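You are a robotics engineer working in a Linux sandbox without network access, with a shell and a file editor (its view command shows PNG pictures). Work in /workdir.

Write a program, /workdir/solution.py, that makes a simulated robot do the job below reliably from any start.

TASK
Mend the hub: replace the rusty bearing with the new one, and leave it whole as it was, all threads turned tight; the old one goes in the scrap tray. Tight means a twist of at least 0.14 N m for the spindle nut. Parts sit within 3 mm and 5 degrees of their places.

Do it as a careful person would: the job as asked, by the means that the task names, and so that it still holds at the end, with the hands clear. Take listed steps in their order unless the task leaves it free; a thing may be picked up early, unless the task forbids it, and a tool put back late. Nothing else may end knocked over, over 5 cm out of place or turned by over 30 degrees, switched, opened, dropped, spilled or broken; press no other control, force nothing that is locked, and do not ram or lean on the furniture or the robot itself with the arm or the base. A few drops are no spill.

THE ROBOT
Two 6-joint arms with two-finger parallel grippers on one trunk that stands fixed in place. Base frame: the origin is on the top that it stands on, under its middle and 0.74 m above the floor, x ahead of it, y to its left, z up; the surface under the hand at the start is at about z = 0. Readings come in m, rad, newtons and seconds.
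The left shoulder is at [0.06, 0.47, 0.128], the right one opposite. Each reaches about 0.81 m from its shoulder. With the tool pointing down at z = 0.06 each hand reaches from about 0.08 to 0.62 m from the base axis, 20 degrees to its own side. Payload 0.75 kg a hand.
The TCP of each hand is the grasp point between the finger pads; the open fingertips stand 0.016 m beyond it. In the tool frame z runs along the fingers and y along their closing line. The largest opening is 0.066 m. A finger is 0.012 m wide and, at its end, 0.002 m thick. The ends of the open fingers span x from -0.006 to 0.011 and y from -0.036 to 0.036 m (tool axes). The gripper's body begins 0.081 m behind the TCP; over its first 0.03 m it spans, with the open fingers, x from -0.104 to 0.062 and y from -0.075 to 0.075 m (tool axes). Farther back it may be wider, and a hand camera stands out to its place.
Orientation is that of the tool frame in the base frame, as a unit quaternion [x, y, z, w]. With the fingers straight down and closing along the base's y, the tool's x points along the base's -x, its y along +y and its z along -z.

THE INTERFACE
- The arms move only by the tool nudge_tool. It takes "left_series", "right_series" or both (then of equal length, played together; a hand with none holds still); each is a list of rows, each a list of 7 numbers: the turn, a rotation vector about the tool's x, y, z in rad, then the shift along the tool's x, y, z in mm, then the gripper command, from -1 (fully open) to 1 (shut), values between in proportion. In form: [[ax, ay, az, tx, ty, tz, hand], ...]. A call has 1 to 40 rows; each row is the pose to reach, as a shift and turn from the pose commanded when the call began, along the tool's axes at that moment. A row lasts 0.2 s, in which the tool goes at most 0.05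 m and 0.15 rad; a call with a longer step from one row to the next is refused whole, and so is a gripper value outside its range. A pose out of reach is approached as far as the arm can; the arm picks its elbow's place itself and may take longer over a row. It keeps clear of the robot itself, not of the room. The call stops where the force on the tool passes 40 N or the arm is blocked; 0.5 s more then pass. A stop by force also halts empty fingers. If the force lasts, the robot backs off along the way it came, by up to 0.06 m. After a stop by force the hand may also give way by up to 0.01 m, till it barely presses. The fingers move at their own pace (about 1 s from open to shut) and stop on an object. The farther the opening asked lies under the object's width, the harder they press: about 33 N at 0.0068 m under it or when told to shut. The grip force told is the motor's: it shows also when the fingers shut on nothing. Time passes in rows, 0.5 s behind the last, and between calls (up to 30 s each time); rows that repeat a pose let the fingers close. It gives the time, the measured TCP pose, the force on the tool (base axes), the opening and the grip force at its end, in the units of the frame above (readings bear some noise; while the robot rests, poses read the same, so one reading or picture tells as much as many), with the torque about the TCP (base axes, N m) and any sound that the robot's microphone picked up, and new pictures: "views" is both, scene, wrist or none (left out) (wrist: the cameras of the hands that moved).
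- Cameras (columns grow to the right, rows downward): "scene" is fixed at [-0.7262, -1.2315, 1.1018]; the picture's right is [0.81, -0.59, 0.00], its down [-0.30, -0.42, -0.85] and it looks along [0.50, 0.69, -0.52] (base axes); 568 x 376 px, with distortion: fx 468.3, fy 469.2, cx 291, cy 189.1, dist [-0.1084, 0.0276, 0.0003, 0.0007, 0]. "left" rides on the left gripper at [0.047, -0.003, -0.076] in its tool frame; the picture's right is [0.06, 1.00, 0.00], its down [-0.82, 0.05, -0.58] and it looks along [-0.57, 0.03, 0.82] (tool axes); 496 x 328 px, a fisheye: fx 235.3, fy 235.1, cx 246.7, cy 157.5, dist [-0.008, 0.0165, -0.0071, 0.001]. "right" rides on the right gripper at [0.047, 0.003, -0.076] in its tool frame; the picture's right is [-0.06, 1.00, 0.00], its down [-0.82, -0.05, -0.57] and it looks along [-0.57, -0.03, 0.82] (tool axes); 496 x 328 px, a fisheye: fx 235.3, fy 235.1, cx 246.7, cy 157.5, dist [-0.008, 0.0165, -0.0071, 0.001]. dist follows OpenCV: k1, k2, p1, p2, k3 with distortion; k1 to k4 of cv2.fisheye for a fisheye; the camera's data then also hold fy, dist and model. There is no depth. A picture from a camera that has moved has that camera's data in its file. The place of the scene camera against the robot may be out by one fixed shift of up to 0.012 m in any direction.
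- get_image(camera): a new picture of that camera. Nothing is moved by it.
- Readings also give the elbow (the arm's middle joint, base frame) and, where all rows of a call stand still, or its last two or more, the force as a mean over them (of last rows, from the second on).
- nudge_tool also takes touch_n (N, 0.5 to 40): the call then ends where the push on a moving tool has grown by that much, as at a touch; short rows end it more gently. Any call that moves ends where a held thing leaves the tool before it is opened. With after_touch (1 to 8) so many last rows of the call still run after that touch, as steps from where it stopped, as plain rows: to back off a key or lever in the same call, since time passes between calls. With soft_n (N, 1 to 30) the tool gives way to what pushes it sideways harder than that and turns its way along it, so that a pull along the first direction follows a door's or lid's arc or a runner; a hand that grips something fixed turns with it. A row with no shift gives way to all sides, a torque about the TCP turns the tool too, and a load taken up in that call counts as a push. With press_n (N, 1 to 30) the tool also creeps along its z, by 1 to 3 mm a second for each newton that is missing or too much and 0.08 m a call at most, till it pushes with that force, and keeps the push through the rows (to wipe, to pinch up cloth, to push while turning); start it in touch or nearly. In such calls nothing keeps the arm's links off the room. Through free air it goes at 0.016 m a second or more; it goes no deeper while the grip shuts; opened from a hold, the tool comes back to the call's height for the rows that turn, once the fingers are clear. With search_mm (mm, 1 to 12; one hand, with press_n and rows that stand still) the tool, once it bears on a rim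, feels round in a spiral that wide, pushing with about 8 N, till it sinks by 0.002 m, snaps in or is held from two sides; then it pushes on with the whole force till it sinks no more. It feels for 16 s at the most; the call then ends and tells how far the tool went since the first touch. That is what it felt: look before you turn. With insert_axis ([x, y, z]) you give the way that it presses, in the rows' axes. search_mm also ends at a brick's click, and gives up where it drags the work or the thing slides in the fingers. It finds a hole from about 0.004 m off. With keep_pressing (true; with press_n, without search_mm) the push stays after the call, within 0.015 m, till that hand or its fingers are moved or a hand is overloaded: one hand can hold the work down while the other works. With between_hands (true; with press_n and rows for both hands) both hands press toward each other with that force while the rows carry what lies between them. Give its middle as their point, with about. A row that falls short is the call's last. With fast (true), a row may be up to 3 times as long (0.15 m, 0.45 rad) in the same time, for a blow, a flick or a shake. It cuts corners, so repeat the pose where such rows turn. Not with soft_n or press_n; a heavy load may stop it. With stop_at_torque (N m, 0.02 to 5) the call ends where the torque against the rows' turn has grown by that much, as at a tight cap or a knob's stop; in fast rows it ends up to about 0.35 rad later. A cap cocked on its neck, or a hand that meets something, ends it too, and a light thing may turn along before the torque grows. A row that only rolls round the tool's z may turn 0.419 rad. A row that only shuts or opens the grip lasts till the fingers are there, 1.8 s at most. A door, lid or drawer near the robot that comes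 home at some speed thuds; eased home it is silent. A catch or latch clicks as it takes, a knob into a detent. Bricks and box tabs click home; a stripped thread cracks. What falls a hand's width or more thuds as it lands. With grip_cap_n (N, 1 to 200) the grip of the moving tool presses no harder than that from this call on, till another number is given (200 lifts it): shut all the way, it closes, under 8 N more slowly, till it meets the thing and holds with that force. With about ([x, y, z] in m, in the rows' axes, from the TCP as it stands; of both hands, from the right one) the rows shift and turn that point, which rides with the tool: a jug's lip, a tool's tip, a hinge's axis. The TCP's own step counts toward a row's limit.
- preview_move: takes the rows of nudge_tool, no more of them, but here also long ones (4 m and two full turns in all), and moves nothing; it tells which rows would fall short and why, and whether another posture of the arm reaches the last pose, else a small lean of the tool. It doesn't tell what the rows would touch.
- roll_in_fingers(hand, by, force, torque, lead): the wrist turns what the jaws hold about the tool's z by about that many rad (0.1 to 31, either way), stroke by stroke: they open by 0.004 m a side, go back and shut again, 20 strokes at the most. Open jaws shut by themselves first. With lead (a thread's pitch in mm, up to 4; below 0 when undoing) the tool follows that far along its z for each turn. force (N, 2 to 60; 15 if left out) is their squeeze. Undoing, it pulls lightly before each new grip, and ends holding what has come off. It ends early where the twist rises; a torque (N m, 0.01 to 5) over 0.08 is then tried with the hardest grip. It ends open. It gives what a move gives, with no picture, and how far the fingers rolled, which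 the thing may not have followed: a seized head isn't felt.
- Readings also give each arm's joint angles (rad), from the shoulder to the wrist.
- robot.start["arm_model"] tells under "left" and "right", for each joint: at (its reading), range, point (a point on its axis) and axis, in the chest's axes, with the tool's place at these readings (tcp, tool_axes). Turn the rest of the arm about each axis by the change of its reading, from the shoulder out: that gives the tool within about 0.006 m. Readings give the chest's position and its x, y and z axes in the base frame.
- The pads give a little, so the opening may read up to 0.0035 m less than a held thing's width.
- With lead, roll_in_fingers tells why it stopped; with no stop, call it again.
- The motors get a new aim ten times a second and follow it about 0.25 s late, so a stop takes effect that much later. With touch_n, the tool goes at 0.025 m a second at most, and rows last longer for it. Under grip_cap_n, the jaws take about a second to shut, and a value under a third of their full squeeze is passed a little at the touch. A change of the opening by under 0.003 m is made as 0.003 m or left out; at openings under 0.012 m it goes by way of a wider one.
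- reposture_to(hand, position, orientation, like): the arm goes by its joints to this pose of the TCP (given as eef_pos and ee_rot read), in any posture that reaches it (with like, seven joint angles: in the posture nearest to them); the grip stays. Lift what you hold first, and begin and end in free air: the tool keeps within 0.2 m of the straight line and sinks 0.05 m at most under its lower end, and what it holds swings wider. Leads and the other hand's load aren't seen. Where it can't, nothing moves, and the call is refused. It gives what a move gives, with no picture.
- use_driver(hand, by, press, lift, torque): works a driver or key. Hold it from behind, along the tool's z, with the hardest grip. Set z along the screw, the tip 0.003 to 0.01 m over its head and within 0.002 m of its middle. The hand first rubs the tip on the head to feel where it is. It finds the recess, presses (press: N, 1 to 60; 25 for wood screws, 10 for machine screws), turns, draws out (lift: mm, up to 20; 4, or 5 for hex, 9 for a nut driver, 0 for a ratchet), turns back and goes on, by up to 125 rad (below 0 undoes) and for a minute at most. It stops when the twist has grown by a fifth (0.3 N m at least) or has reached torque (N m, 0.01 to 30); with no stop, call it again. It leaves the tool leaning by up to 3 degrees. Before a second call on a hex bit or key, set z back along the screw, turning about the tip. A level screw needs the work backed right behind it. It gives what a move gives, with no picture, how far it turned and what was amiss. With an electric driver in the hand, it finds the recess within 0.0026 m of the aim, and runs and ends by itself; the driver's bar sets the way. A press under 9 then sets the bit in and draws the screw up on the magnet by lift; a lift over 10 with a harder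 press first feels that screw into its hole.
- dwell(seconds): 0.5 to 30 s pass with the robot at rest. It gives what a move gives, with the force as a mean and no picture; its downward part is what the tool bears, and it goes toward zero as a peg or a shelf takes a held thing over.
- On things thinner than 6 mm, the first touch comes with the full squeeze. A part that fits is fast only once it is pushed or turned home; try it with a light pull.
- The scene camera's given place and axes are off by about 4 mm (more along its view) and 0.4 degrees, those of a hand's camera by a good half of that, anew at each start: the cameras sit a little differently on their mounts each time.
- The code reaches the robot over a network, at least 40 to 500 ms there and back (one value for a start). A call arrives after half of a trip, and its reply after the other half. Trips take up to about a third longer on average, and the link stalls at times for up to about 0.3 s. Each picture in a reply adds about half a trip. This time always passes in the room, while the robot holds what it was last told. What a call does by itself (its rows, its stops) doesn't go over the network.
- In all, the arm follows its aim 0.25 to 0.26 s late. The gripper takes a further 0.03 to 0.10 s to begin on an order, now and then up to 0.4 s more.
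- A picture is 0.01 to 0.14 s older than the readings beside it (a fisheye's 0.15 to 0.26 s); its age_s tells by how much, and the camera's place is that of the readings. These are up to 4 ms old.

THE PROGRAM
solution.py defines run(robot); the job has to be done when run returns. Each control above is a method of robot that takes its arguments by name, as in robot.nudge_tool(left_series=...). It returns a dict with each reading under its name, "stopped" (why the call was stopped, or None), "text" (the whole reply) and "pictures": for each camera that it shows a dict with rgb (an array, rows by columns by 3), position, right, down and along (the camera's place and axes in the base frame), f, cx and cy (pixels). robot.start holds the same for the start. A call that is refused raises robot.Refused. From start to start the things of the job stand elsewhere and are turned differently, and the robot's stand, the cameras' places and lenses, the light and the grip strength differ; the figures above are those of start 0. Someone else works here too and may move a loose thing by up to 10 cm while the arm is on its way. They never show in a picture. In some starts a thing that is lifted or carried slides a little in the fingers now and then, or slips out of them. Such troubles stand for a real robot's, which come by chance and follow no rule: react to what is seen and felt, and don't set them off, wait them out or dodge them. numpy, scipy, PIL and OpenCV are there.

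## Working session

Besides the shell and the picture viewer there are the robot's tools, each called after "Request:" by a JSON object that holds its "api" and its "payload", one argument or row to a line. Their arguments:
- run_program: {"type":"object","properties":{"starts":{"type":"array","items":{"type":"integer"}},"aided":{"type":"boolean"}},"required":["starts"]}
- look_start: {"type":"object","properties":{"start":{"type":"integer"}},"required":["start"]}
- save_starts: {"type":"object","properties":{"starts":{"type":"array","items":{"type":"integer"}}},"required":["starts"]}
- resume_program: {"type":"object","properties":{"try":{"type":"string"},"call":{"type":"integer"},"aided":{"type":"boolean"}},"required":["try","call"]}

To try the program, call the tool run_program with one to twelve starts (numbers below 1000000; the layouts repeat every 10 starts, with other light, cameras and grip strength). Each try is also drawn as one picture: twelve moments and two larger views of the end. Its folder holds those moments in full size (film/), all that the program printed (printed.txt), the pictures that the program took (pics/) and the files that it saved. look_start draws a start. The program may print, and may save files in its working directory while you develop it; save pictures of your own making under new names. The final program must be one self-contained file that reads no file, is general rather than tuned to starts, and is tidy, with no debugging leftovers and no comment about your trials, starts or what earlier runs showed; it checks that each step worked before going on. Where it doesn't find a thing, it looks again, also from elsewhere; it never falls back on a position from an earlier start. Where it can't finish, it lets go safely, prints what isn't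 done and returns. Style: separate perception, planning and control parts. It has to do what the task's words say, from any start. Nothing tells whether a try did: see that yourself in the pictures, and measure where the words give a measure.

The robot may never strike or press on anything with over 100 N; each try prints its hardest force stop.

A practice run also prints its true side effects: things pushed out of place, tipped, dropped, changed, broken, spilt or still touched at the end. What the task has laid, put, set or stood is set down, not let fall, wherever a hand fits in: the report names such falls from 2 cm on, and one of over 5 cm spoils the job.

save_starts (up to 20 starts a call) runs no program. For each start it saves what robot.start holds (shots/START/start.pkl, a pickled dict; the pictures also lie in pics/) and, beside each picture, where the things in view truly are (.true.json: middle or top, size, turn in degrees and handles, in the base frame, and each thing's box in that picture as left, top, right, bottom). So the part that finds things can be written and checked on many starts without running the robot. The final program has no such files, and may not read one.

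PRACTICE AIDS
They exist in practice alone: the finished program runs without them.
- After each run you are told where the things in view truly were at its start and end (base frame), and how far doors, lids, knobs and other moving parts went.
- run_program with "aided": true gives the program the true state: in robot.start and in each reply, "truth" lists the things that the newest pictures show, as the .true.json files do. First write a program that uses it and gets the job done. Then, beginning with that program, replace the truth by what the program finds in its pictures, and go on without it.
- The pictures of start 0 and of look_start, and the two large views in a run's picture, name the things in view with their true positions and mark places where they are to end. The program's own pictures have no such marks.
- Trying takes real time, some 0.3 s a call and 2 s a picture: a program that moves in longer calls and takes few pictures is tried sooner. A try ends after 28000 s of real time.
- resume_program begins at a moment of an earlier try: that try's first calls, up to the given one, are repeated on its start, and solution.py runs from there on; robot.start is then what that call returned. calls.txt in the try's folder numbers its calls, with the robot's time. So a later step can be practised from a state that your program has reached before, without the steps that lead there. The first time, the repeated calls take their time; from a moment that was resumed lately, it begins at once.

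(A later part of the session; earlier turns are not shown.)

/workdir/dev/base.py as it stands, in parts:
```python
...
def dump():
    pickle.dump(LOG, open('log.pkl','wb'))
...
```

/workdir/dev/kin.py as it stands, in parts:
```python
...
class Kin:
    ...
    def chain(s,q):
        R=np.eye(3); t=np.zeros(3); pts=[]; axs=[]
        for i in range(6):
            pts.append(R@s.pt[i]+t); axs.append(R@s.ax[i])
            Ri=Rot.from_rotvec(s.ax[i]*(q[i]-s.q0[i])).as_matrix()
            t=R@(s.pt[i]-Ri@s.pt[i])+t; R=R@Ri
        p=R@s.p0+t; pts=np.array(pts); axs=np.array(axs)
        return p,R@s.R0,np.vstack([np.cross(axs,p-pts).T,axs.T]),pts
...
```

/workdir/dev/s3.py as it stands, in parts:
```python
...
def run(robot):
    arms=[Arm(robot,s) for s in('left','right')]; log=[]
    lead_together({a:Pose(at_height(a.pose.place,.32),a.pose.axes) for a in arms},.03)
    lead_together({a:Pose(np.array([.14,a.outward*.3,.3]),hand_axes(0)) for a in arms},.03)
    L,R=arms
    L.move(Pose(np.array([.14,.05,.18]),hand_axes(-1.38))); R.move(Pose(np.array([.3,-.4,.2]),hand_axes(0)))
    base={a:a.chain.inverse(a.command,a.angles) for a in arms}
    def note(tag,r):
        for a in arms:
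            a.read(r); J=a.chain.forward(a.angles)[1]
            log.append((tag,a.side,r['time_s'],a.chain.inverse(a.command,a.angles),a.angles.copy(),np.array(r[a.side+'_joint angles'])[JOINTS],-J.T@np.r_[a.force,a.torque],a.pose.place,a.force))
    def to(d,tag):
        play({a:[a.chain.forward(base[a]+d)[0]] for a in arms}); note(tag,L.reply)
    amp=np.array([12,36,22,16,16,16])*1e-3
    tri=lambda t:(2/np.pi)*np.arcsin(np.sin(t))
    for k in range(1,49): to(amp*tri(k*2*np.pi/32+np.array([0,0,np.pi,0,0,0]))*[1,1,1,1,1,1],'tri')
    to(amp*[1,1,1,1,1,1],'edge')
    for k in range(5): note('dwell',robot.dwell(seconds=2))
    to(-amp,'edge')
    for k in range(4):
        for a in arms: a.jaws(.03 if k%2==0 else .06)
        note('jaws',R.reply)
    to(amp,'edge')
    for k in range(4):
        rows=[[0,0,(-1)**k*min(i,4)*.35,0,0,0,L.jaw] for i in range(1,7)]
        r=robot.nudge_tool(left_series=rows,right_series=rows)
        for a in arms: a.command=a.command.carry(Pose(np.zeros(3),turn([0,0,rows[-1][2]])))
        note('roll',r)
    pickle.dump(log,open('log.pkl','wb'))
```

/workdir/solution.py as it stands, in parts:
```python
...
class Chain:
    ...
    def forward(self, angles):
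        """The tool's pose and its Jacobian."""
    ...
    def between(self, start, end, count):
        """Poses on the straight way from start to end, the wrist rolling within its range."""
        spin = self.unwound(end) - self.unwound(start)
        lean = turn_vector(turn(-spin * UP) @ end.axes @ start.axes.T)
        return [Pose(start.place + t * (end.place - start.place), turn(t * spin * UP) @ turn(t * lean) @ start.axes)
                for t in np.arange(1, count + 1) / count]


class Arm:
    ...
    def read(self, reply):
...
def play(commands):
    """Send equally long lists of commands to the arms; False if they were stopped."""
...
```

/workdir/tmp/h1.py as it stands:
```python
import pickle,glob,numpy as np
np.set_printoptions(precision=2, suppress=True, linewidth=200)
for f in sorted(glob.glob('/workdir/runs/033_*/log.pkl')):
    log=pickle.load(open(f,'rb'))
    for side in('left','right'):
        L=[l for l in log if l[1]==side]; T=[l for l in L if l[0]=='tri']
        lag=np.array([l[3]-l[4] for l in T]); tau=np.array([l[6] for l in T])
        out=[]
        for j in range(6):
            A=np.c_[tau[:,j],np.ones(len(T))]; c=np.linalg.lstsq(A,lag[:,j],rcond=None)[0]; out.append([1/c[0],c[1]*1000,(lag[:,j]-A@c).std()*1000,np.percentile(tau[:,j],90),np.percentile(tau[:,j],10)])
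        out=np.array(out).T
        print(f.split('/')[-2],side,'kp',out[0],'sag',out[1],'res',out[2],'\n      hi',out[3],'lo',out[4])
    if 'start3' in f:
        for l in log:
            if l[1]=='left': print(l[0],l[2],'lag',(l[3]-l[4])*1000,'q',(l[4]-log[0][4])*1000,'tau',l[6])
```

```bash
cd /workdir && python3 - <<'E'
s=open('dev/s3.py').read()
s=s.replace("np.array([.14,.05,.18])","np.array([.14,.05,.23])")
s=s.replace("play({a:[a.chain.forward(base[a]+d)[0]] for a in arms}); note(tag,L.reply)",
"play({a:a.chain.between(a.command,a.chain.forward(base[a]+d)[0],1 if tag=='tri' else 4) for a in arms}); note(tag,L.reply); pickle.dump(log,open('log.pkl','wb'))")
open('dev/s3.py','w').write(s)
E
cat src/[0-3]*.py dev/s3.py > solution.py; sed -i 's/033_/034_/' tmp/h1.py
```

```text
(no output)
```

Request:
{"api": "run_program", "payload": {
  "starts": [0,3,5,18],
  "aided": true
}}

```text
start 0: the program ran to its end; ended at 119 s after 72 calls; force stops 0; side effects: none; picture: runs/034_start0/film.png
truly, at the start (base frame, m): new bearing middle [0.151, -0.19, 0.008], turned 143.0 degrees; four-stud hub middle [0.14, 0.05, 0.076], turned -90.0 degrees; red grease cap middle [0.14, 0.05, 0.125], turned -90.0 degrees; scrap tray top [0.054, 0.26, 0.004], turned -103.0 degrees; hub leaflet middle [0.447, 0.123, 0.133], turned -99.0 degrees; scrap tray middle [0.054, 0.26, 0.014], turned -103.0 degrees
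truly, at the end (base frame, m): new bearing middle [0.151, -0.19, 0.008], turned 143.0 degrees; four-stud hub middle [0.14, 0.05, 0.076], turned -90.0 degrees; red grease cap middle [0.14, 0.05, 0.125], turned -90.0 degrees; scrap tray top [0.054, 0.26, 0.004], turned -103.0 degrees; scrap tray middle [0.054, 0.26, 0.014], turned -103.0 degrees; hub leaflet middle [0.447, 0.123, 0.133], turned -99.0 degrees

start 3: the program ran to its end; ended at 126 s after 72 calls; force stops 0; side effects: none; picture: runs/034_start3/film.png
truly, at the start (base frame, m): new bearing middle [0.212, 0.185, 0.008], turned 31.0 degrees; four-stud hub middle [0.16, 0.05, 0.076], turned 90.0 degrees; red grease cap middle [0.16, 0.05, 0.125], turned 90.0 degrees; scrap tray top [0.024, -0.187, 0.004], turned 101.0 degrees; scrap tray middle [0.024, -0.187, 0.014], turned 101.0 degrees
truly, at the end (base frame, m): new bearing middle [0.212, 0.185, 0.008], turned 31.0 degrees; four-stud hub middle [0.16, 0.05, 0.076], turned 90.0 degrees; red grease cap middle [0.16, 0.05, 0.125], turned 90.0 degrees; scrap tray top [0.024, -0.187, 0.004], turned 101.0 degrees; scrap tray middle [0.024, -0.187, 0.014], turned 101.0 degrees; hub leaflet middle [-0.182, 0.161, 0.133], turned 90.0 degrees

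start 5: the program ran to its end; ended at 122 s after 72 calls; force stops 0; side effects: none; picture: runs/034_start5/film.png
truly, at the start (base frame, m): new bearing middle [0.183, -0.159, 0.008], turned 12.0 degrees; four-stud hub middle [0.14, 0.05, 0.076], turned -90.0 degrees; red grease cap middle [0.14, 0.05, 0.125], turned -90.0 degrees; scrap tray top [0.086, 0.222, 0.004], turned -100.0 degrees; hub leaflet middle [0.417, 0.171, 0.133], turned -105.0 degrees; scrap tray middle [0.086, 0.222, 0.014], turned -100.0 degrees
truly, at the end (base frame, m): new bearing middle [0.183, -0.159, 0.008], turned 12.0 degrees; four-stud hub middle [0.14, 0.05, 0.076], turned -90.0 degrees; red grease cap middle [0.14, 0.05, 0.125], turned -90.0 degrees; scrap tray top [0.086, 0.222, 0.004], turned -100.0 degrees; scrap tray middle [0.086, 0.222, 0.014], turned -100.0 degrees; hub leaflet middle [0.417, 0.171, 0.133], turned -105.0 degrees

start 18: the program ran to its end; ended at 113 s after 72 calls; force stops 0; side effects: none; picture: runs/034_start18/film.png
truly, at the start (base frame, m): new bearing middle [0.133, -0.157, 0.008], turned -139.0 degrees; four-stud hub middle [0.14, 0.05, 0.076], turned -90.0 degrees; red grease cap middle [0.14, 0.05, 0.125], turned -90.0 degrees; scrap tray top [0.139, 0.296, 0.004], turned -63.0 degrees; scrap tray middle [0.139, 0.296, 0.014], turned -63.0 degrees; hub leaflet middle [0.398, 0.047, 0.133], turned -101.0 degrees
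truly, at the end (base frame, m): new bearing middle [0.133, -0.157, 0.008], turned -139.0 degrees; four-stud hub middle [0.14, 0.05, 0.076], turned -90.0 degrees; red grease cap middle [0.14, 0.05, 0.125], turned -90.0 degrees; scrap tray top [0.139, 0.296, 0.004], turned -63.0 degrees; hub leaflet middle [0.398, 0.047, 0.133], turned -101.0 degrees; scrap tray middle [0.139, 0.296, 0.014], turned -63.0 degrees
```

```bash
cd /workdir && python3 tmp/h1.py
```

```text
034_start0 left kp [  446.7    -86.8    680.13    58.46 -1238.08    32.03] sag [  1.12 -20.85  -0.47  10.25  -8.03   3.48] res [ 1.38 12.15  4.34  2.44  3.54  3.46] 
      hi [0.26 0.73 3.87 0.19 2.68 0.04] lo [-0.22 -1.35 -4.32 -0.16 -2.42 -0.03]
034_start0 right kp [-797.97  -39.14  443.26   94.41 -610.66   19.52] sag [  1.41 -14.23   6.8    4.69  -3.56  -1.75] res [ 1.89 10.39  1.9   1.91  2.26  2.58] 
      hi [0.26 0.2  3.24 0.31 1.79 0.05] lo [-0.33 -0.53 -3.12 -0.34 -1.42 -0.04]
034_start18 left kp [ 243.19 -104.63  533.74   98.07 -916.73   11.15] sag [  6.26 -20.65  -3.26   9.74  -1.37   1.67] res [ 1.93 14.72  4.11  2.51  3.48  4.18] 
      hi [0.29 0.61 4.26 0.26 2.92 0.03] lo [-0.31 -1.36 -4.59 -0.24 -2.66 -0.03]
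034_start18 right kp [ 229.7   -33.65  437.81  109.49 -516.8    19.11] sag [  4.22 -22.63   8.34   5.29  -2.55   2.18] res [1.96 7.64 2.12 1.79 2.59 3.88] 
      hi [0.22 0.12 3.28 0.25 1.74 0.04] lo [-0.31 -0.74 -3.57 -0.27 -1.55 -0.05]
034_start3 left kp [  215.16  -112.63   633.32    92.74 -1432.52    16.36] sag [  2.23 -25.41  12.43  12.55 -10.74   1.04] res [ 1.73 14.05  3.59  2.04  2.7   3.44] 
      hi [0.32 0.65 4.5  0.2  3.18 0.05] lo [-0.42 -1.36 -4.47 -0.25 -2.62 -0.04]
034_start3 right kp [  287.74   -38.24   440.23   130.52  -531.74 -2299.68] sag [ -2.37 -20.93   6.18   4.97   0.41  -5.67] res [1.77 7.57 2.62 1.74 2.54 3.4 ] 
      hi [0.28 0.07 2.9  0.29 1.53 0.03] lo [-0.34 -0.61 -3.09 -0.35 -1.28 -0.03]
tri 13.3 lag [ 3.07 -6.92  7.47 15.05 -8.27 -4.31] q [0. 0. 0. 0. 0. 0.] tau [ 0.31 -0.27 -1.47  0.09 -1.09 -0.01]
tri 14.8 lag [  2.68 -11.08   7.83  13.48  -8.16   1.12] q [ 1.89  8.66 -3.1   3.57  1.88 -3.43] tau [ 0.34 -1.36 -4.54  0.06 -2.74  0.03]
tri 16.3 lag [  4.22 -10.63  10.23  11.65 -11.87   4.37] q [ 1.85 12.71 -8.26  7.39  7.6  -4.67] tau [ 0.02 -1.34 -4.49  0.07 -2.69 -0.02]
tri 18.0 lag [ 5.55 -7.47  7.76 13.65 -8.81  6.2 ] q [ 2.02 14.05 -8.54  7.4   6.54 -4.5 ] tau [ 0.41 -0.64 -2.83  0.25 -1.98 -0.01]
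tri 19.5 lag [ 6.17 -2.7   2.95 11.25 -4.    6.94] q [ 2.9  13.78 -6.48 11.79  3.73 -3.25] tau [ 0.17 -0.28 -2.37  0.21 -1.77  0.02]
tri 20.9 lag [  3.9  -10.55   8.65  12.9  -10.88   5.13] q [  6.67  26.13 -14.93  12.15  12.61   0.57] tau [ 0.2  -1.65 -4.89  0.16 -2.87  0.05]
tri 22.4 lag [ 4.38 -6.93  7.52 14.86 -9.61  6.1 ] q [  7.69  27.01 -16.55  12.18  13.34   1.6 ] tau [-0.13 -0.1  -1.72 -0.   -1.42  0.04]
tri 23.9 lag [ 3.72 -7.26  4.72 12.91 -7.31  5.62] q [  9.85  31.84 -16.5   16.14  13.03   4.08] tau [ 0.3  -1.27 -4.05  0.28 -2.58  0.06]
tri 25.4 lag [  1.56 -11.38   7.29  12.18  -7.97   3.07] q [ 10.51  31.46 -16.31  14.87  11.7    4.63] tau [-0.07 -0.37 -2.39  0.09 -1.59 -0.02]
tri 26.9 lag [  1.14 -16.59  11.09  10.22 -10.32   2.14] q [  9.44  32.18 -17.37  14.83  12.05   3.55] tau [-0.22 -0.87 -2.36 -0.19 -1.29 -0.03]
tri 28.4 lag [  0.46 -20.62  13.88  12.38 -11.06   1.32] q [  8.62  31.7  -17.4   10.67  10.78   2.37] tau [-0.19  1.02  1.51 -0.2   0.45 -0.02]
tri 29.9 lag [ -0.56 -24.86  15.9   10.39 -12.6   -0.18] q [  8.13  31.44 -16.68  10.65  10.33   1.88] tau [ 0.21  0.27  0.33 -0.    0.07 -0.04]
tri 31.3 lag [  0.48 -29.37  18.67   8.48 -14.62   0.36] q [  5.59  31.45 -16.7   10.56  10.35  -0.67] tau [-0.5  -0.3  -0.55 -0.29 -0.17 -0.03]
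tri 32.8 lag [ -1.   -35.18  22.4   13.41 -14.26  -2.57] q [  5.57  32.76 -17.68   3.64   7.99   0.26] tau [ 0.16  1.31  3.79  0.07  2.19 -0.02]
tri 34.3 lag [  0.51 -37.37  19.75  11.51 -13.17  -1.55] q [  2.56  30.45 -12.27   3.54   4.89  -2.75] tau [-0.05  0.42  2.51  0.04  1.85 -0.04]
tri 35.8 lag [ -0.49 -41.36  18.07   9.5  -11.23  -4.33] q [ 2.06 29.94 -7.85  3.55  0.95 -1.97] tau [-0.41  0.39  2.95 -0.18  2.14 -0.07]
tri 37.4 lag [ -0.24 -46.59  18.9    7.56 -10.56  -4.59] q [ 0.32 30.68 -5.92  3.49 -1.71 -3.71] tau [-0.39  0.73  4.54 -0.27  3.1  -0.06]
tri 38.8 lag [  1.85 -49.6   19.78  11.33 -11.63  -2.57] q [-3.28 29.18 -4.06 -2.28 -2.65 -7.73] tau [-0.12  0.53  4.58 -0.13  3.39 -0.02]
tri 40.3 lag [ -0.5  -51.59  23.22  10.58 -15.28  -5.31] q [-2.43 26.67 -4.74 -3.53 -0.99 -7.  ] tau [-0.17  0.54  4.49 -0.18  3.45  0.  ]
tri 41.8 lag [  0.18 -48.43  19.82   8.45 -15.95   0.49] q [ -4.61  19.01   1.41  -3.4   -2.32 -14.8 ] tau [-0.14  0.2   4.29 -0.15  3.29 -0.03]
tri 43.3 lag [ -0.95 -43.84  14.49   9.67  -8.67  -0.94] q [ -4.98   9.92   9.48  -6.62 -11.6  -15.37] tau [-0.52  0.6   4.55 -0.33  3.18 -0.01]
tri 44.8 lag [  0.03 -47.28  16.37   7.71 -10.83  -0.45] q [ -7.46   8.86  10.36  -6.67 -11.45 -17.86] tau [-0.3   0.6   4.52 -0.21  3.2  -0.02]
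tri 46.2 lag [ -0.22 -50.7   18.17  11.38 -12.31   0.75] q [ -8.71   7.78  11.31 -12.33 -11.96 -21.06] tau [ 0.01 -0.74  2.56 -0.01  2.59 -0.03]
tri 47.7 lag [ -0.19 -46.3   17.49   9.74  -9.79  -1.23] q [-10.23  -1.12  14.73 -12.69 -16.49 -21.07] tau [-0.49  0.57  4.64 -0.25  3.24 -0.  ]
tri 49.2 lag [  1.94 -40.74  13.89  10.49  -9.54   1.32] q [-10.86  -2.18  15.59 -11.44 -14.73 -21.63] tau [-0.48 -0.7   1.   -0.21  1.42 -0.04]
tri 50.7 lag [  3.48 -35.93  11.36  12.49  -8.07   3.38] q [-10.91  -2.49  15.37 -11.44 -14.2  -21.68] tau [-0.08 -0.26  1.97  0.08  1.64  0.02]
tri 52.1 lag [  3.12 -31.44  12.91  16.35 -14.46   3.77] q [ -9.05  -2.48  11.06 -13.3   -5.81 -20.08] tau [ 0.13 -1.8  -2.99  0.16 -1.19  0.05]
tri 53.6 lag [  5.03 -26.77  11.29  16.79 -12.5    6.06] q [ -9.45  -2.65   9.94 -11.75  -5.78 -20.37] tau [ 0.19 -1.34 -2.15  0.19 -0.92  0.05]
tri 55.1 lag [  3.2  -22.39   9.38  18.75 -11.25   6.29] q [ -6.13  -2.53   9.1  -11.71  -5.02 -18.59] tau [ 0.24  0.08 -0.1   0.2  -0.35  0.05]
tri 56.5 lag [  3.55 -16.8    5.76  19.18  -8.25   5.47] q [ -4.98  -3.62   9.97 -10.13  -6.02 -15.77] tau [ 0.18 -0.95 -2.83  0.14 -1.61  0.01]
tri 58.1 lag [  1.64 -13.22   5.34  21.15  -7.71   4.07] q [ -1.57  -2.7    7.64 -10.1   -4.56 -12.38] tau [ 0.2  -0.43 -1.29  0.18 -0.84  0.05]
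tri 59.5 lag [  2.31  -9.83   6.57  13.39 -10.99   4.45] q [ -0.74  -1.59   3.65  -0.34   0.72 -10.76] tau [ 0.4  -0.7  -3.09  0.07 -2.23  0.04]
tri 61.0 lag [ 2.36 -9.48  5.11 12.82 -9.23  4.78] q [ 0.71  2.57  2.36  2.23  0.96 -9.08] tau [-0.14 -1.49 -4.46  0.02 -2.55  0.02]
tri 62.5 lag [ 3.92 -6.42  3.1  14.82 -6.53  6.83] q [ 0.65  4.    1.62  2.23  0.26 -9.13] tau [ 0.12 -1.36 -4.52  0.16 -2.72  0.03]
tri 63.9 lag [ 3.74 -3.29  2.36 15.24 -3.89  7.02] q [ 2.33  5.38 -0.38  3.81 -0.38 -7.32] tau [ 0.4   1.01  0.01  0.25 -0.76  0.02]
tri 65.4 lag [ 4.89 -9.34  7.42 11.03 -9.67  2.49] q [ 2.68 15.92 -8.2  10.01  7.4  -0.8 ] tau [ 0.01 -1.71 -4.8   0.09 -2.73 -0.  ]
tri 66.8 lag [ 6.1  -5.54  6.02 12.99 -8.31  1.38] q [ 2.98 16.62 -9.55 10.06  8.04  2.32] tau [ 0.23 -0.22 -1.73  0.2  -1.31  0.07]
tri 68.3 lag [ 5.44 -1.55  4.36 14.93 -6.87  1.21] q [  5.13  17.14 -10.64  10.11   8.6    4.48] tau [-0.05  0.5  -1.09  0.11 -1.37  0.06]
tri 69.8 lag [  3.9   -9.6    7.68  12.18 -10.16   1.02] q [  8.18  29.68 -16.7   14.87  13.89   6.67] tau [-0.27 -0.73 -2.37 -0.02 -1.54 -0.01]
tri 71.3 lag [ 5.31 -5.8   5.29 14.17 -7.82  2.94] q [  8.26  30.38 -17.06  14.87  13.55   6.75] tau [ 0.41 -0.64 -3.11  0.28 -2.29 -0.  ]
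tri 72.8 lag [  3.73 -11.02   8.77  12.17  -9.83   0.86] q [  8.34  31.1  -17.79  14.87  13.55   6.83] tau [ 0.06  0.08 -1.68  0.1  -1.46  0.01]
tri 74.3 lag [  1.58 -15.92  12.13  12.98 -11.79  -1.54] q [  8.99  31.51 -18.41  12.06  13.52   7.23] tau [ 0.31 -0.13 -1.47  0.04 -1.17  0.  ]
tri 75.8 lag [  0.61 -19.81  13.98  11.   -13.5   -3.01] q [  8.46  30.89 -17.5   12.04  13.23   6.7 ] tau [ 0.04  0.1  -0.37 -0.05 -0.32  0.02]
tri 77.3 lag [ -0.36 -26.6   19.78  11.86 -16.03  -4.23] q [  7.93  33.18 -20.56   9.19  13.76   5.93] tau [-0.32  0.18  0.78 -0.25  0.42  0.  ]
tri 78.8 lag [  0.27 -30.57  21.42   9.93 -17.45  -4.09] q [  5.8   32.65 -19.44   9.11  13.18   3.79] tau [-0.29  0.55  2.22 -0.25  1.42 -0.02]
tri 80.3 lag [ -0.22 -32.46  15.4   13.34  -9.97  -7.43] q [  4.79  30.05 -10.67   3.71   3.7    5.13] tau [-0.26  0.98  3.71 -0.2   2.25 -0.05]
tri 81.8 lag [ -1.75 -38.33  19.76  11.59 -15.03  -9.44] q [  4.82  31.41 -12.28   3.46   6.76   5.13] tau [-0.42  0.21  2.75 -0.3   2.18 -0.01]
tri 83.2 lag [  1.12 -42.26  21.35   9.93 -16.41   2.95] q [  0.45  30.85 -11.12   3.12   6.13  -9.25] tau [-0.42  0.62  3.28 -0.16  2.28 -0.05]
edge 85.3 lag [ 4.96 -5.95 18.45 15.31 -6.53  2.83] q [ 8.61 30.54 13.77 13.74 12.26  6.87] tau [0.47 1.71 1.73 0.31 0.62 0.03]
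dwell 88.2 lag [ 4.4  -7.99 18.24 14.22 -8.62  2.19] q [ 9.17 32.57 13.98 14.83 14.35  7.51] tau [0.54 1.38 1.01 0.34 0.2  0.02]
dwell 91.0 lag [ 4.05 -8.01 15.46 14.43 -8.64  1.86] q [ 9.53 32.59 16.76 14.61 14.37  7.83] tau [ 0.32  1.36  0.54  0.19 -0.2   0.03]
dwell 93.9 lag [  3.23 -10.18  16.19  14.61 -10.     1.06] q [10.34 34.77 16.03 14.43 15.73  8.64] tau [-0.02  0.61 -0.02  0.08 -0.28  0.04]
dwell 96.8 lag [ 2.82 -9.62 13.7  14.58 -8.07  0.67] q [10.75 34.2  18.53 14.46 13.79  9.02] tau [ 0.19  0.73 -0.14  0.18 -0.44  0.01]
dwell 99.6 lag [  2.53 -11.23  14.25  14.8   -9.83   0.39] q [11.04 35.81 17.97 14.25 15.56  9.3 ] tau [ 0.17  0.28 -0.36  0.17 -0.38  0.  ]
edge 101.8 lag [  0.8  -49.25   8.77  11.36 -17.72   0.27] q [-11.22   1.83 -20.54 -14.31  -8.55 -22.57] tau [-0.04 -2.47 -0.63 -0.13  0.68  0.  ]
jaws 105.2 lag [  1.74 -44.21   9.    11.34 -10.17   1.19] q [-12.17  -3.2  -20.78 -14.29 -16.1  -23.49] tau [ 0.19 -1.23  1.16  0.02  1.5  -0.01]
jaws 108.5 lag [  1.33 -42.19  11.4   12.64 -13.04  -0.57] q [-11.75  -5.23 -23.18 -15.6  -13.24 -21.74] tau [-0.31 -2.29 -1.45 -0.15  0.27  0.01]
jaws 111.8 lag [  2.51 -41.81  13.87  11.05 -14.65  -0.78] q [-12.94  -5.61 -25.64 -14.   -11.63 -21.53] tau [-0.04 -1.07  0.64 -0.03  1.08 -0.01]
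jaws 115.2 lag [  2.2  -39.59  12.92  12.   -11.54  -1.01] q [-12.63  -7.83 -24.69 -14.95 -14.73 -21.3 ] tau [-0.18 -0.42  1.89 -0.05  1.64 -0.  ]
edge 117.3 lag [  2.91 -11.17  15.2   17.54 -10.58  -1.86] q [10.66 35.76 17.03 11.5  16.31 11.56] tau [ 0.06 -0.34 -2.54  0.14 -1.67  0.03]
roll 119.3 lag [  3.95 -12.85  16.22  11.57 -11.39  -2.82] q [    9.74    37.06    16.52    16.67    16.32 -1387.44] tau [ 0.06  1.05  0.45  0.1  -0.25 -0.04]
roll 121.4 lag [  3.24 -12.99  15.66  12.37 -12.56   3.74] q [10.33 37.57 16.56 16.67 18.29  5.96] tau [ 0.22  0.25 -0.58  0.13 -0.52  0.07]
roll 123.5 lag [  3.12 -13.53  14.67  11.32 -13.1   -7.6 ] q [   10.57    37.74    18.07    16.92    18.03 -1382.66] tau [-0.12  0.93  0.15 -0.18 -0.44 -0.03]
roll 125.5 lag [  3.05 -13.84  12.83  11.3  -10.46   9.14] q [10.52 38.42 19.4  17.74 16.18  0.55] tau [-0.15 -0.08 -1.67  0.05 -1.21  0.04]
034_start5 left kp [ 339.07 -132.14  520.52   77.47 -531.18   25.01] sag [ -1.1  -20.44  -3.61  14.05  -1.33  -2.45] res [ 2.3  13.96  4.01  2.59  3.46  3.9 ] 
      hi [0.45 0.76 3.87 0.3  2.71 0.03] lo [-0.37 -1.62 -4.29 -0.22 -2.43 -0.04]
034_start5 right kp [ 288.47  -38.62  484.28   92.49 -537.86   15.89] sag [  0.85 -12.38  14.43   5.63 -12.35  -3.82] res [ 2.23 10.    2.43  1.6   2.3   3.54] 
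      hi [0.25 0.11 3.17 0.24 1.78 0.05] lo [-0.31 -0.63 -3.29 -0.31 -1.41 -0.04]
```

```bash
cd /workdir && cat > tmp/h2.py <<'E'
import pickle,glob,numpy as np
np.set_printoptions(precision=2, suppress=True, linewidth=200)
for f in sorted(glob.glob('/workdir/runs/034_*/log.pkl')):
    log=pickle.load(open(f,'rb'))
    for side in('left','right'):
        L=[l for l in log if l[1]==side]; T=[l for l in L if l[0]=='tri']
        lag=np.array([l[3]-l[4] for l in T])*1000; F=np.array([l[8] for l in T]); tau=np.array([l[6] for l in T])
        lag2=np.array([l[3]-l[5] for l in T])*1000
        print(f.split('/')[-2],side)
        for nm,lg in(('ik',lag),('enc',lag2)):
          for j in range(3):
            A=np.c_[F,np.ones(len(T))]; c=np.linalg.lstsq(A,lg[:,j],rcond=None)[0]; 
            B=np.c_[tau,np.ones(len(T))]; c2=np.linalg.lstsq(B,lg[:,j],rcond=None)[0]
            print('  ',nm,j,c,'res %.2f'%(lg[:,j]-A@c).std(),'res6 %.2f'%(lg[:,j]-B@c2).std(),'std %.2f'%lg[:,j].std())
    if 'start3' in f:
        for l in log:
            if l[1]=='left': print(l[0],l[2],'lag',(l[3]-l[5])*1000,'enc',(l[5]-log[0][5])*1000,'F',l[8],'p',l[7]*1000)
E
python3 tmp/h2.py
```

```text
034_start0 left
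   ik 0 [0.2  0.22 0.27 1.28] res 1.10 res6 1.02 std 1.46
   ik 1 [  1.57   2.96   3.7  -14.64] res 3.17 res6 2.84 std 15.03
   ik 2 [-4.24 -1.23 -0.23 -0.69] res 3.73 res6 2.98 std 6.39
   enc 0 [0.29 0.28 0.31 0.98] res 1.20 res6 1.15 std 1.73
   enc 1 [  1.44   2.96   3.74 -14.71] res 3.22 res6 2.91 std 15.09
   enc 2 [-4.39 -1.22 -0.1  -0.97] res 3.64 res6 2.93 std 6.48
034_start0 right
   ik 0 [-0.21  0.41 -0.06  1.38] res 1.71 res6 1.56 std 1.91
   ik 1 [-2.34 -0.9   1.95 -7.94] res 2.68 res6 2.52 std 12.35
   ik 2 [ 0.69  0.66 -0.17  6.14] res 1.84 res6 1.67 std 6.12
   enc 0 [-0.09  0.42 -0.32  1.4 ] res 1.70 res6 1.50 std 1.92
   enc 1 [-2.35 -1.02  2.05 -7.48] res 2.83 res6 2.61 std 12.38
   enc 2 [ 0.62  0.88 -0.13  5.16] res 1.88 res6 1.63 std 6.26
034_start18 left
   ik 0 [1.03 0.38 0.2  6.42] res 1.48 res6 1.33 std 2.18
   ik 1 [  2.3    3.23   4.11 -14.56] res 2.87 res6 2.71 std 16.56
   ik 2 [-3.02 -1.46 -1.08 -4.27] res 3.07 res6 2.63 std 7.31
   enc 0 [0.91 0.36 0.22 6.76] res 1.44 res6 1.22 std 2.11
   enc 1 [  2.28   3.25   4.11 -15.09] res 2.81 res6 2.61 std 16.73
   enc 2 [-2.86 -1.44 -1.02 -3.3 ] res 3.06 res6 2.57 std 7.51
034_start18 right
   ik 0 [ 0.56 -1.01 -0.57  3.47] res 1.78 res6 1.71 std 2.16
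   ik 1 [ -1.97  -0.55   0.97 -12.15] res 2.46 res6 2.35 std 12.49
   ik 2 [ 0.7   0.58 -0.04  7.47] res 2.00 res6 1.88 std 6.87
   enc 0 [ 0.37 -0.75 -0.42  3.88] res 1.63 res6 1.58 std 1.97
   enc 1 [ -2.05  -0.54   1.12 -12.3 ] res 2.36 res6 2.21 std 12.44
   enc 2 [0.56 0.76 0.05 7.96] res 1.95 res6 1.77 std 6.71
034_start3 left
   ik 0 [0.84 0.28 0.02 2.11] res 1.37 res6 1.03 std 2.16
   ik 1 [  0.18   2.76   3.8  -21.83] res 3.08 res6 2.90 std 15.78
   ik 2 [-1.65 -0.92 -0.56 11.89] res 3.16 res6 2.63 std 6.04
   enc 0 [0.65 0.27 0.06 2.37] res 1.35 res6 0.93 std 2.13
   enc 1 [  0.19   2.77   3.79 -21.76] res 3.21 res6 3.08 std 15.94
   enc 2 [-2.03 -0.99 -0.55 12.2 ] res 3.17 res6 2.60 std 6.29
034_start3 right
   ik 0 [ 0.12 -0.61 -0.02 -2.45] res 1.69 res6 1.68 std 1.98
   ik 1 [ -1.8   -1.46   1.45 -12.35] res 2.58 res6 2.54 std 10.75
   ik 2 [ 0.56  1.14 -0.25  5.09] res 2.42 res6 2.38 std 6.27
   enc 0 [ 0.06 -0.46 -0.04 -2.4 ] res 1.48 res6 1.47 std 1.79
   enc 1 [ -1.82  -1.82   1.72 -12.6 ] res 2.56 res6 2.54 std 10.83
   enc 2 [ 0.55  1.38 -0.31  5.45] res 2.43 res6 2.46 std 6.60
tri 13.3 lag [ 3.26 -6.15  7.21 14.85 -6.86 -4.34] enc [0. 0. 0. 0. 0. 0.] F [-0.3  5.2 -1.7] p [142.   48.6 229.1]
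tri 14.8 lag [  3.76 -10.65   8.46  13.85  -8.86   0.66] enc [ 1.  9. -4.  3.  4. -3.] F [-2.  15.  -7.2] p [140.7  47.3 226.3]
tri 16.3 lag [ 3.26 -8.15  7.71 11.85 -9.86  2.66] enc [ 3. 11. -6.  7.  7. -3.] F [-2.8 14.8 -7.2] p [140.   47.  226.1]
tri 18.0 lag [ 4.76 -6.65  5.96 13.85 -7.86  4.66] enc [ 3. 14. -7.  7.  7. -3.] F [-0.9  9.8 -3.6] p [140.   46.6 225.6]
tri 19.5 lag [ 6.26 -2.15  3.21 10.85 -4.86  6.66] enc [ 3. 14. -7. 12.  6. -3.] F [-1.2  8.9 -2.7] p [138.8  46.2 225.1]
tri 20.9 lag [  3.76 -10.65   7.46  12.85 -10.86   5.66] enc [  7.  27. -14.  12.  14.   0.] F [-2.3 15.8 -7.9] p [137.3  45.  222.3]
tri 22.4 lag [ 4.26 -6.15  6.71 14.85 -8.86  7.66] enc [  8.  27. -16.  12.  14.   0.] F [-1.4  6.6 -1.5] p [136.9  44.7 222.4]
tri 23.9 lag [ 3.76 -6.65  3.96 13.85 -6.86  7.66] enc [ 10.  32. -16.  15.  14.   2.] F [-1.5 13.2 -5.8] p [135.3  43.9 220.3]
tri 25.4 lag [  2.26 -11.15   8.71  11.85  -8.86   5.66] enc [ 10.  32. -18.  15.  14.   2.] F [-1.8  9.  -3.3] p [135.3  43.7 220.4]
tri 26.9 lag [  0.76 -16.65  11.46  10.85 -10.86   3.66] enc [ 10.  33. -18.  14.  14.   2.] F [-1.9  7.4 -4.1] p [135.8  43.6 220.4]
tri 28.4 lag [  1.26 -21.15  14.21  12.85 -12.86   1.66] enc [  8.  33. -18.  10.  14.   2.] F [ 0.2 -3.8  3.8] p [137.   43.6 220.6]
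tri 29.9 lag [ -0.24 -25.65  16.96  10.85 -14.86  -0.34] enc [  8.  33. -18.  10.  14.   2.] F [ 0.5 -0.6  0.9] p [137.2  43.7 220.5]
tri 31.3 lag [  1.26 -30.15  19.71   8.85 -16.86  -0.34] enc [  5.  33. -18.  10.  14.   0.] F [-1.5  1.4 -1.4] p [138.3  43.9 220.5]
tri 32.8 lag [ -0.24 -34.65  20.46  13.85 -11.86  -2.34] enc [  5.  33. -16.   3.   7.   0.] F [  2.6 -12.1   6.2] p [139.8  43.4 220.2]
tri 34.3 lag [  0.26 -38.15  21.21  11.85 -13.86  -3.34] enc [  3.  32. -14.   3.   7.  -1.] F [ 1.5 -9.   2.8] p [141.   44.2 219.6]
tri 35.8 lag [  0.76 -42.65  20.96   9.85 -14.86  -5.34] enc [  1.  32. -11.   3.   6.  -1.] F [  1.  -11.2   3.4] p [141.2  44.3 218.5]
tri 37.4 lag [  0.26 -47.15  18.71   7.85  -9.86  -5.34] enc [ 0. 32. -6.  3. -1. -3.] F [  2.2 -16.9   5.8] p [142.   44.2 217.6]
tri 38.8 lag [  0.76 -49.65  21.46  10.85 -11.86  -4.34] enc [-2. 30. -6. -2. -1. -6.] F [  3.1 -17.2   5. ] p [144.6  45.  217.7]
tri 40.3 lag [ -0.74 -51.15  22.21  10.85 -13.86  -6.34] enc [-2. 27. -4. -4. -1. -6.] F [  2.9 -16.6   4.5] p [144.4  45.4 219. ]
tri 41.8 lag [ -0.24 -48.65  19.96   8.85 -15.86   0.66] enc [ -4.  20.   1.  -4.  -1. -15.] F [  3.  -16.9   4.4] p [145.   47.1 220.5]
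tri 43.3 lag [  0.26 -44.15  15.71   7.85  -8.86   0.66] enc [ -6.  11.   8.  -5. -10. -17.] F [  2.2 -17.1   5.7] p [145.7  47.7 222. ]
tri 44.8 lag [ -0.24 -46.65  16.46   5.85 -10.86   0.66] enc [ -7.   9.  10.  -5. -10. -19.] F [  2.7 -16.8   5.5] p [146.7  48.2 222.2]
tri 46.2 lag [  0.26 -49.15  19.21  10.85 -12.86  -0.34] enc [ -9.   7.  10. -12. -10. -20.] F [  2.5 -12.1   0.7] p [148.3  48.7 222.4]
tri 47.7 lag [  0.76 -46.65  17.96   8.85 -10.86  -2.34] enc [-11.   0.  14. -12. -14. -20.] F [  2.5 -17.4   5.9] p [148.9  49.4 225.2]
tri 49.2 lag [  2.26 -41.15  15.21  10.85 -10.86  -0.34] enc [-11.  -1.  14. -12. -12. -20.] F [ 0.  -5.8 -1. ] p [148.8  50.  225.4]
tri 50.7 lag [  3.76 -36.65  11.46  12.85  -8.86   1.66] enc [-11.  -1.  15. -12. -12. -20.] F [ 1.7 -8.7  1.7] p [148.8  50.1 225.6]
tri 52.1 lag [  3.26 -32.15  13.71  14.85 -13.86   3.66] enc [ -9.  -1.  10. -12.  -5. -20.] F [-1.1  7.4 -6.6] p [148.2  50.9 226.9]
tri 53.6 lag [  4.76 -27.65  10.96  16.85 -11.86   5.66] enc [ -9.  -1.  10. -12.  -5. -20.] F [-0.5  5.1 -4.5] p [148.1  50.7 227.3]
tri 55.1 lag [  4.26 -21.15  10.21  18.85  -9.86   4.66] enc [ -7.  -3.   8. -12.  -5. -17.] F [0.6 0.4 0.8] p [146.7  50.4 227.5]
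tri 56.5 lag [  4.76 -16.65   7.46  17.85  -9.86   6.66] enc [ -6.  -3.   8.  -9.  -3. -17.] F [-1.4  9.  -4.8] p [145.9  50.3 227.7]
tri 58.1 lag [  2.26 -14.15   4.71  19.85  -7.86   4.66] enc [ -2.  -1.   8.  -9.  -3. -13.] F [-0.2  4.  -1.8] p [144.5  49.8 228. ]
tri 59.5 lag [ 1.76 -9.65  4.96 12.85 -8.86  3.66] enc [  0.  -1.   5.   0.   0. -10.] F [-1.  10.4 -3.7] p [142.2  49.6 228.7]
tri 61.0 lag [ 3.26 -8.15  4.21 11.85 -8.86  5.66] enc [  0.   2.   3.   3.   2. -10.] F [-3.  14.1 -7.5] p [141.2  48.8 227.3]
tri 62.5 lag [ 4.76 -7.65  3.46 13.85 -6.86  7.66] enc [  0.   6.   1.   3.   2. -10.] F [-2.5 14.8 -7.2] p [141.3  48.4 226.9]
tri 63.9 lag [ 3.26 -3.15  1.71 15.85 -2.86  5.66] enc [ 3.  6.  0.  3.  0. -6.] F [0.5 2.6 2.4] p [140.4  47.6 226.9]
tri 65.4 lag [ 4.76 -8.65  7.96 10.85 -9.86  1.66] enc [ 3. 16. -9. 10.  9.  0.] F [-2.8 15.1 -8.1] p [139.2  46.5 224.7]
tri 66.8 lag [ 6.26 -6.15  7.21 12.85 -7.86  1.66] enc [  3.  18. -11.  10.   9.   2.] F [-0.5  6.5 -1.9] p [139.1  46.3 224.8]
tri 68.3 lag [ 5.76 -1.65  4.46 14.85 -5.86 -0.34] enc [  5.  18. -11.  10.   9.   6.] F [-1.   5.5  0.5] p [138.2  46.  224.9]
tri 69.8 lag [  4.26  -9.15   8.71  12.85 -10.86   0.66] enc [  8.  30. -18.  14.  16.   7.] F [-2.   7.5 -3.3] p [136.2  44.4 221.3]
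tri 71.3 lag [ 5.76 -6.65  5.96 13.85 -8.86  2.66] enc [  8.  32. -18.  15.  16.   7.] F [-1.  10.9 -3.5] p [136.2  44.2 221.1]
tri 72.8 lag [  4.26 -11.15  10.71  11.85 -10.86   0.66] enc [  8.  32. -20.  15.  16.   7.] F [-1.1  7.  -1.2] p [136.2  44.  221. ]
tri 74.3 lag [  2.76 -15.65  13.46  10.85 -12.86  -1.34] enc [  8.  32. -20.  14.  16.   7.] F [-0.3  5.7 -1.4] p [136.5  43.9 221. ]
tri 75.8 lag [  1.26 -20.15  16.21   8.85 -14.86  -3.34] enc [  8.  32. -20.  14.  16.   7.] F [-0.2  1.9 -0.3] p [136.7  44.1 221. ]
tri 77.3 lag [ -0.24 -24.65  18.96  12.85 -14.86  -5.34] enc [  8.  32. -20.   8.  14.   7.] F [-0.2 -3.   1.4] p [137.6  43.6 220.9]
tri 78.8 lag [ -0.74 -29.15  21.71  10.85 -16.86  -6.34] enc [  7.  32. -20.   8.  14.   6.] F [ 0.7 -7.8  3.2] p [138.5  43.9 220.8]
tri 80.3 lag [ -0.24 -33.65  17.46  13.85 -11.86  -6.34] enc [  5.  32. -13.   3.   7.   4.] F [  1.7 -12.9   5.7] p [140.   44.1 219.3]
tri 81.8 lag [ -1.74 -38.15  20.21  11.85 -13.86  -8.34] enc [  5.  32. -13.   3.   7.   4.] F [  1.  -10.7   2.6] p [140.   44.3 219.2]
tri 83.2 lag [  1.76 -42.65  20.96   9.85 -15.86   1.66] enc [  0.  32. -11.   3.   7.  -8.] F [  1.2 -11.9   4.1] p [141.9  44.8 219.1]
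edge 85.3 lag [ 5.76 -6.65 19.96 14.85 -6.86  2.66] enc [ 8. 32. 12. 14. 14.  7.] F [ 1.5 -1.8  3.8] p [135.3  49.5 212.1]
dwell 88.2 lag [ 3.76 -6.65 17.96 14.85 -8.86  2.66] enc [10. 32. 14. 14. 16.  7.] F [1.3 0.2 2.7] p [134.8  49.7 211.2]
dwell 91.0 lag [ 3.76 -7.65 16.96 13.85 -8.86  2.66] enc [10. 33. 15. 15. 16.  7.] F [0.5 1.9 2.4] p [134.6  50.2 210.4]
dwell 93.9 lag [ 3.76 -7.65 14.96 13.85 -8.86  0.66] enc [10. 33. 17. 15. 16.  9.] F [-0.3  1.9  0.8] p [134.3  50.1 209.7]
dwell 96.8 lag [ 3.76 -9.65 14.96 13.85 -8.86  0.66] enc [10. 35. 17. 15. 16.  9.] F [0.  2.8 0.9] p [134.1  50.2 209.2]
dwell 99.6 lag [ 3.76 -9.65 14.96 13.85 -8.86  0.66] enc [10. 35. 17. 15. 16.  9.] F [0.  2.4 0. ] p [134.   50.3 208.7]
edge 101.8 lag [  0.76 -48.65   8.96  10.85 -17.86  -2.34] enc [-11.   2. -21. -14.  -7. -20.] F [ 0.9 -4.7 -3.9] p [150.6  44.8 234.5]
jaws 105.2 lag [  0.76 -43.65   8.96  12.85 -10.86  -2.34] enc [-11.  -3. -21. -16. -14. -20.] F [ 2.2 -8.3 -0.2] p [151.2  43.9 236.8]
jaws 108.5 lag [  0.76 -43.65  12.96  12.85 -14.86  -2.34] enc [-11.  -3. -25. -16. -10. -20.] F [-0.6 -0.5 -5.7] p [151.2  44.3 238.4]
jaws 111.8 lag [  2.76 -41.65  13.96  12.85 -14.86  -2.34] enc [-13.  -5. -26. -16. -10. -20.] F [ 1.1 -5.7 -0.8] p [151.4  44.3 239.3]
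jaws 115.2 lag [  2.76 -39.65  12.96  12.85 -12.86  -0.34] enc [-13.  -7. -25. -16. -12. -22.] F [ 1.5 -9.1  1.9] p [151.5  44.1 240. ]
edge 117.3 lag [  3.76 -11.65  16.96  16.85 -11.86  -1.34] enc [10. 37. 15. 12. 19. 11.] F [-1.5  9.7 -3.2] p [134.7  50.4 209. ]
roll 119.3 lag [  3.88 -12.02  17.47  13.04 -11.66  -3.3 ] enc [   10.    37.    15.    15.    18. -1387.] F [-0.1  1.   2.3] p [134.   50.1 208.6]
roll 121.4 lag [  3.76 -13.65  16.96  11.85 -11.86   2.66] enc [10. 39. 15. 17. 19.  7.] F [ 0.1  3.3 -0.3] p [133.8  50.4 208.4]
roll 123.5 lag [  3.88 -14.02  15.47  13.04 -12.66  -8.3 ] enc [   10.    39.    17.    15.    19. -1382.] F [-0.7  1.8  1.9] p [133.5  50.6 207.9]
roll 125.5 lag [  3.76 -13.65  12.96  11.85 -10.86  10.66] enc [10. 39. 19. 17. 18. -1.] F [-1.4  6.6 -1.7] p [133.5  50.4 207.2]
034_start5 left
   ik 0 [ 0.27  0.2  -0.04 -1.16] res 1.60 res6 1.56 std 2.48
   ik 1 [  0.93   2.83   3.48 -16.54] res 3.16 res6 3.05 std 15.40
   ik 2 [-1.6  -1.   -0.47 -4.19] res 3.59 res6 2.96 std 7.15
   enc 0 [ 0.33  0.16 -0.18 -1.15] res 1.60 res6 1.54 std 2.50
   enc 1 [  0.76   2.82   3.52 -16.45] res 3.06 res6 3.02 std 15.45
   enc 2 [-1.75 -1.06 -0.57 -4.11] res 3.25 res6 2.88 std 6.99
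034_start5 right
   ik 0 [ 0.09 -0.27 -0.28  0.66] res 2.03 res6 1.69 std 2.35
   ik 1 [-1.61 -1.78  1.03 -5.33] res 2.35 res6 2.18 std 12.59
   ik 2 [ 0.34  0.88  0.23 14.11] res 2.29 res6 1.99 std 6.03
   enc 0 [-0.06 -0.23 -0.08  1.08] res 1.99 res6 1.56 std 2.40
   enc 1 [-1.74 -1.75  1.2  -5.7 ] res 2.42 res6 2.25 std 12.82
   enc 2 [ 0.32  0.82  0.29 14.36] res 2.26 res6 1.92 std 5.98
```

```bash
cd /workdir && cat > tmp/h3.py <<'E'
import pickle,glob,numpy as np
np.set_printoptions(precision=1, suppress=True, linewidth=200)
for side in('left','right'):
  for f in sorted(glob.glob('/workdir/runs/034_*/log.pkl')):
    log=pickle.load(open(f,'rb'))
    L=[l for l in log if l[1]==side]; T=[l for l in L if l[0]=='tri']
    lag=np.array([l[3]-l[4] for l in T])*1000; q=np.array([l[4] for l in T])*1000; dq=np.diff(q,axis=0); lag=lag[1:]
    thr=np.array([1.5,4,3,2.5,3,2.5])
    hi=np.array([np.mean(lag[dq[:,j]>thr[j],j]) for j in range(6)]); lo=np.array([np.mean(lag[dq[:,j]<-thr[j],j]) for j in range(6)])
    E=np.array([l[3]-l[4] for l in L if l[0]=='edge'])*1000
    print(f.split('/')[-2],side,'slip width',hi-lo,'mid',(hi+lo)/2,'| static',lag.max(0)-lag.min(0),'| big moves',(E[0]+E[2])/2-E[1])
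E
python3 tmp/h3.py
```

```text
034_start0 left slip width [ 0.2 36.5  9.3  4.   1.3 -1.8] mid [  1.1 -20.4  -0.4  10.6  -7.3   4.4] | static [ 7.1 47.4 21.2 13.8 14.6 13.8] | big moves [ 3.7 43.3  4.1  2.  13.2  0.6]
034_start18 left slip width [ 2.5 39.2 10.8 -1.2  0.7  2.1] mid [  6.3 -20.9  -2.    9.   -2.4   1.5] | static [ 8.  52.8 26.3 15.4 15.9 17.9] | big moves [ 4.  34.7 15.6  1.5  5.9  4.1]
034_start3 left slip width [ 3.  36.5  7.4  0.3 -1.3  3.5] mid [  2.  -27.9  13.8  12.2 -11.2   2. ] | static [ 7.9 50.  20.9 13.6 13.6 16.5] | big moves [ 3.1 40.7  8.1  5.1  9.2  0.2]
034_start5 left slip width [ 3.2 37.3 12.   2.9  3.4  0.6] mid [ -0.9 -22.2  -3.6  13.7  -1.   -3.3] | static [10.3 46.5 23.8 14.2 19.2 13.7] | big moves [ 7.  33.  15.1  6.6  2.3 11.6]
034_start0 right slip width [-0.6 24.9 10.5  3.1  0.9 -1.6] mid [  1.3 -12.    7.1   4.4  -4.1  -1.6] | static [ 9.  36.3 17.7 12.8 12.6 12.2] | big moves [ 2.6 25.  12.8  1.9 10.6  5.7]
034_start18 right slip width [ 0.  26.6 12.4  0.5  2.2 -0.5] mid [  4.7 -15.5   8.1   4.7  -2.    2.7] | static [10.  36.2 21.8  9.5 15.7 19.1] | big moves [ 6.8 25.6 15.3 -0.   9.2  7.2]
034_start3 right slip width [ 0.7 21.3 10.5  0.2  0.6 -2.7] mid [ -2.2 -15.5   5.9   3.7   0.7  -4.8] | static [ 9.3 31.1 21.5 11.3 14.5 14.7] | big moves [ 4.1 18.4 14.   3.4  6.4  0.3]
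034_start5 right slip width [-0.3 26.  10.5  1.1  1.8  0.2] mid [  0.7  -8.2  14.    5.3 -12.2  -3.9] | static [ 9.9 36.6 19.9 10.3 13.3 17.8] | big moves [ 1.2 34.   8.8  5.5  9.9 -2.3]
```

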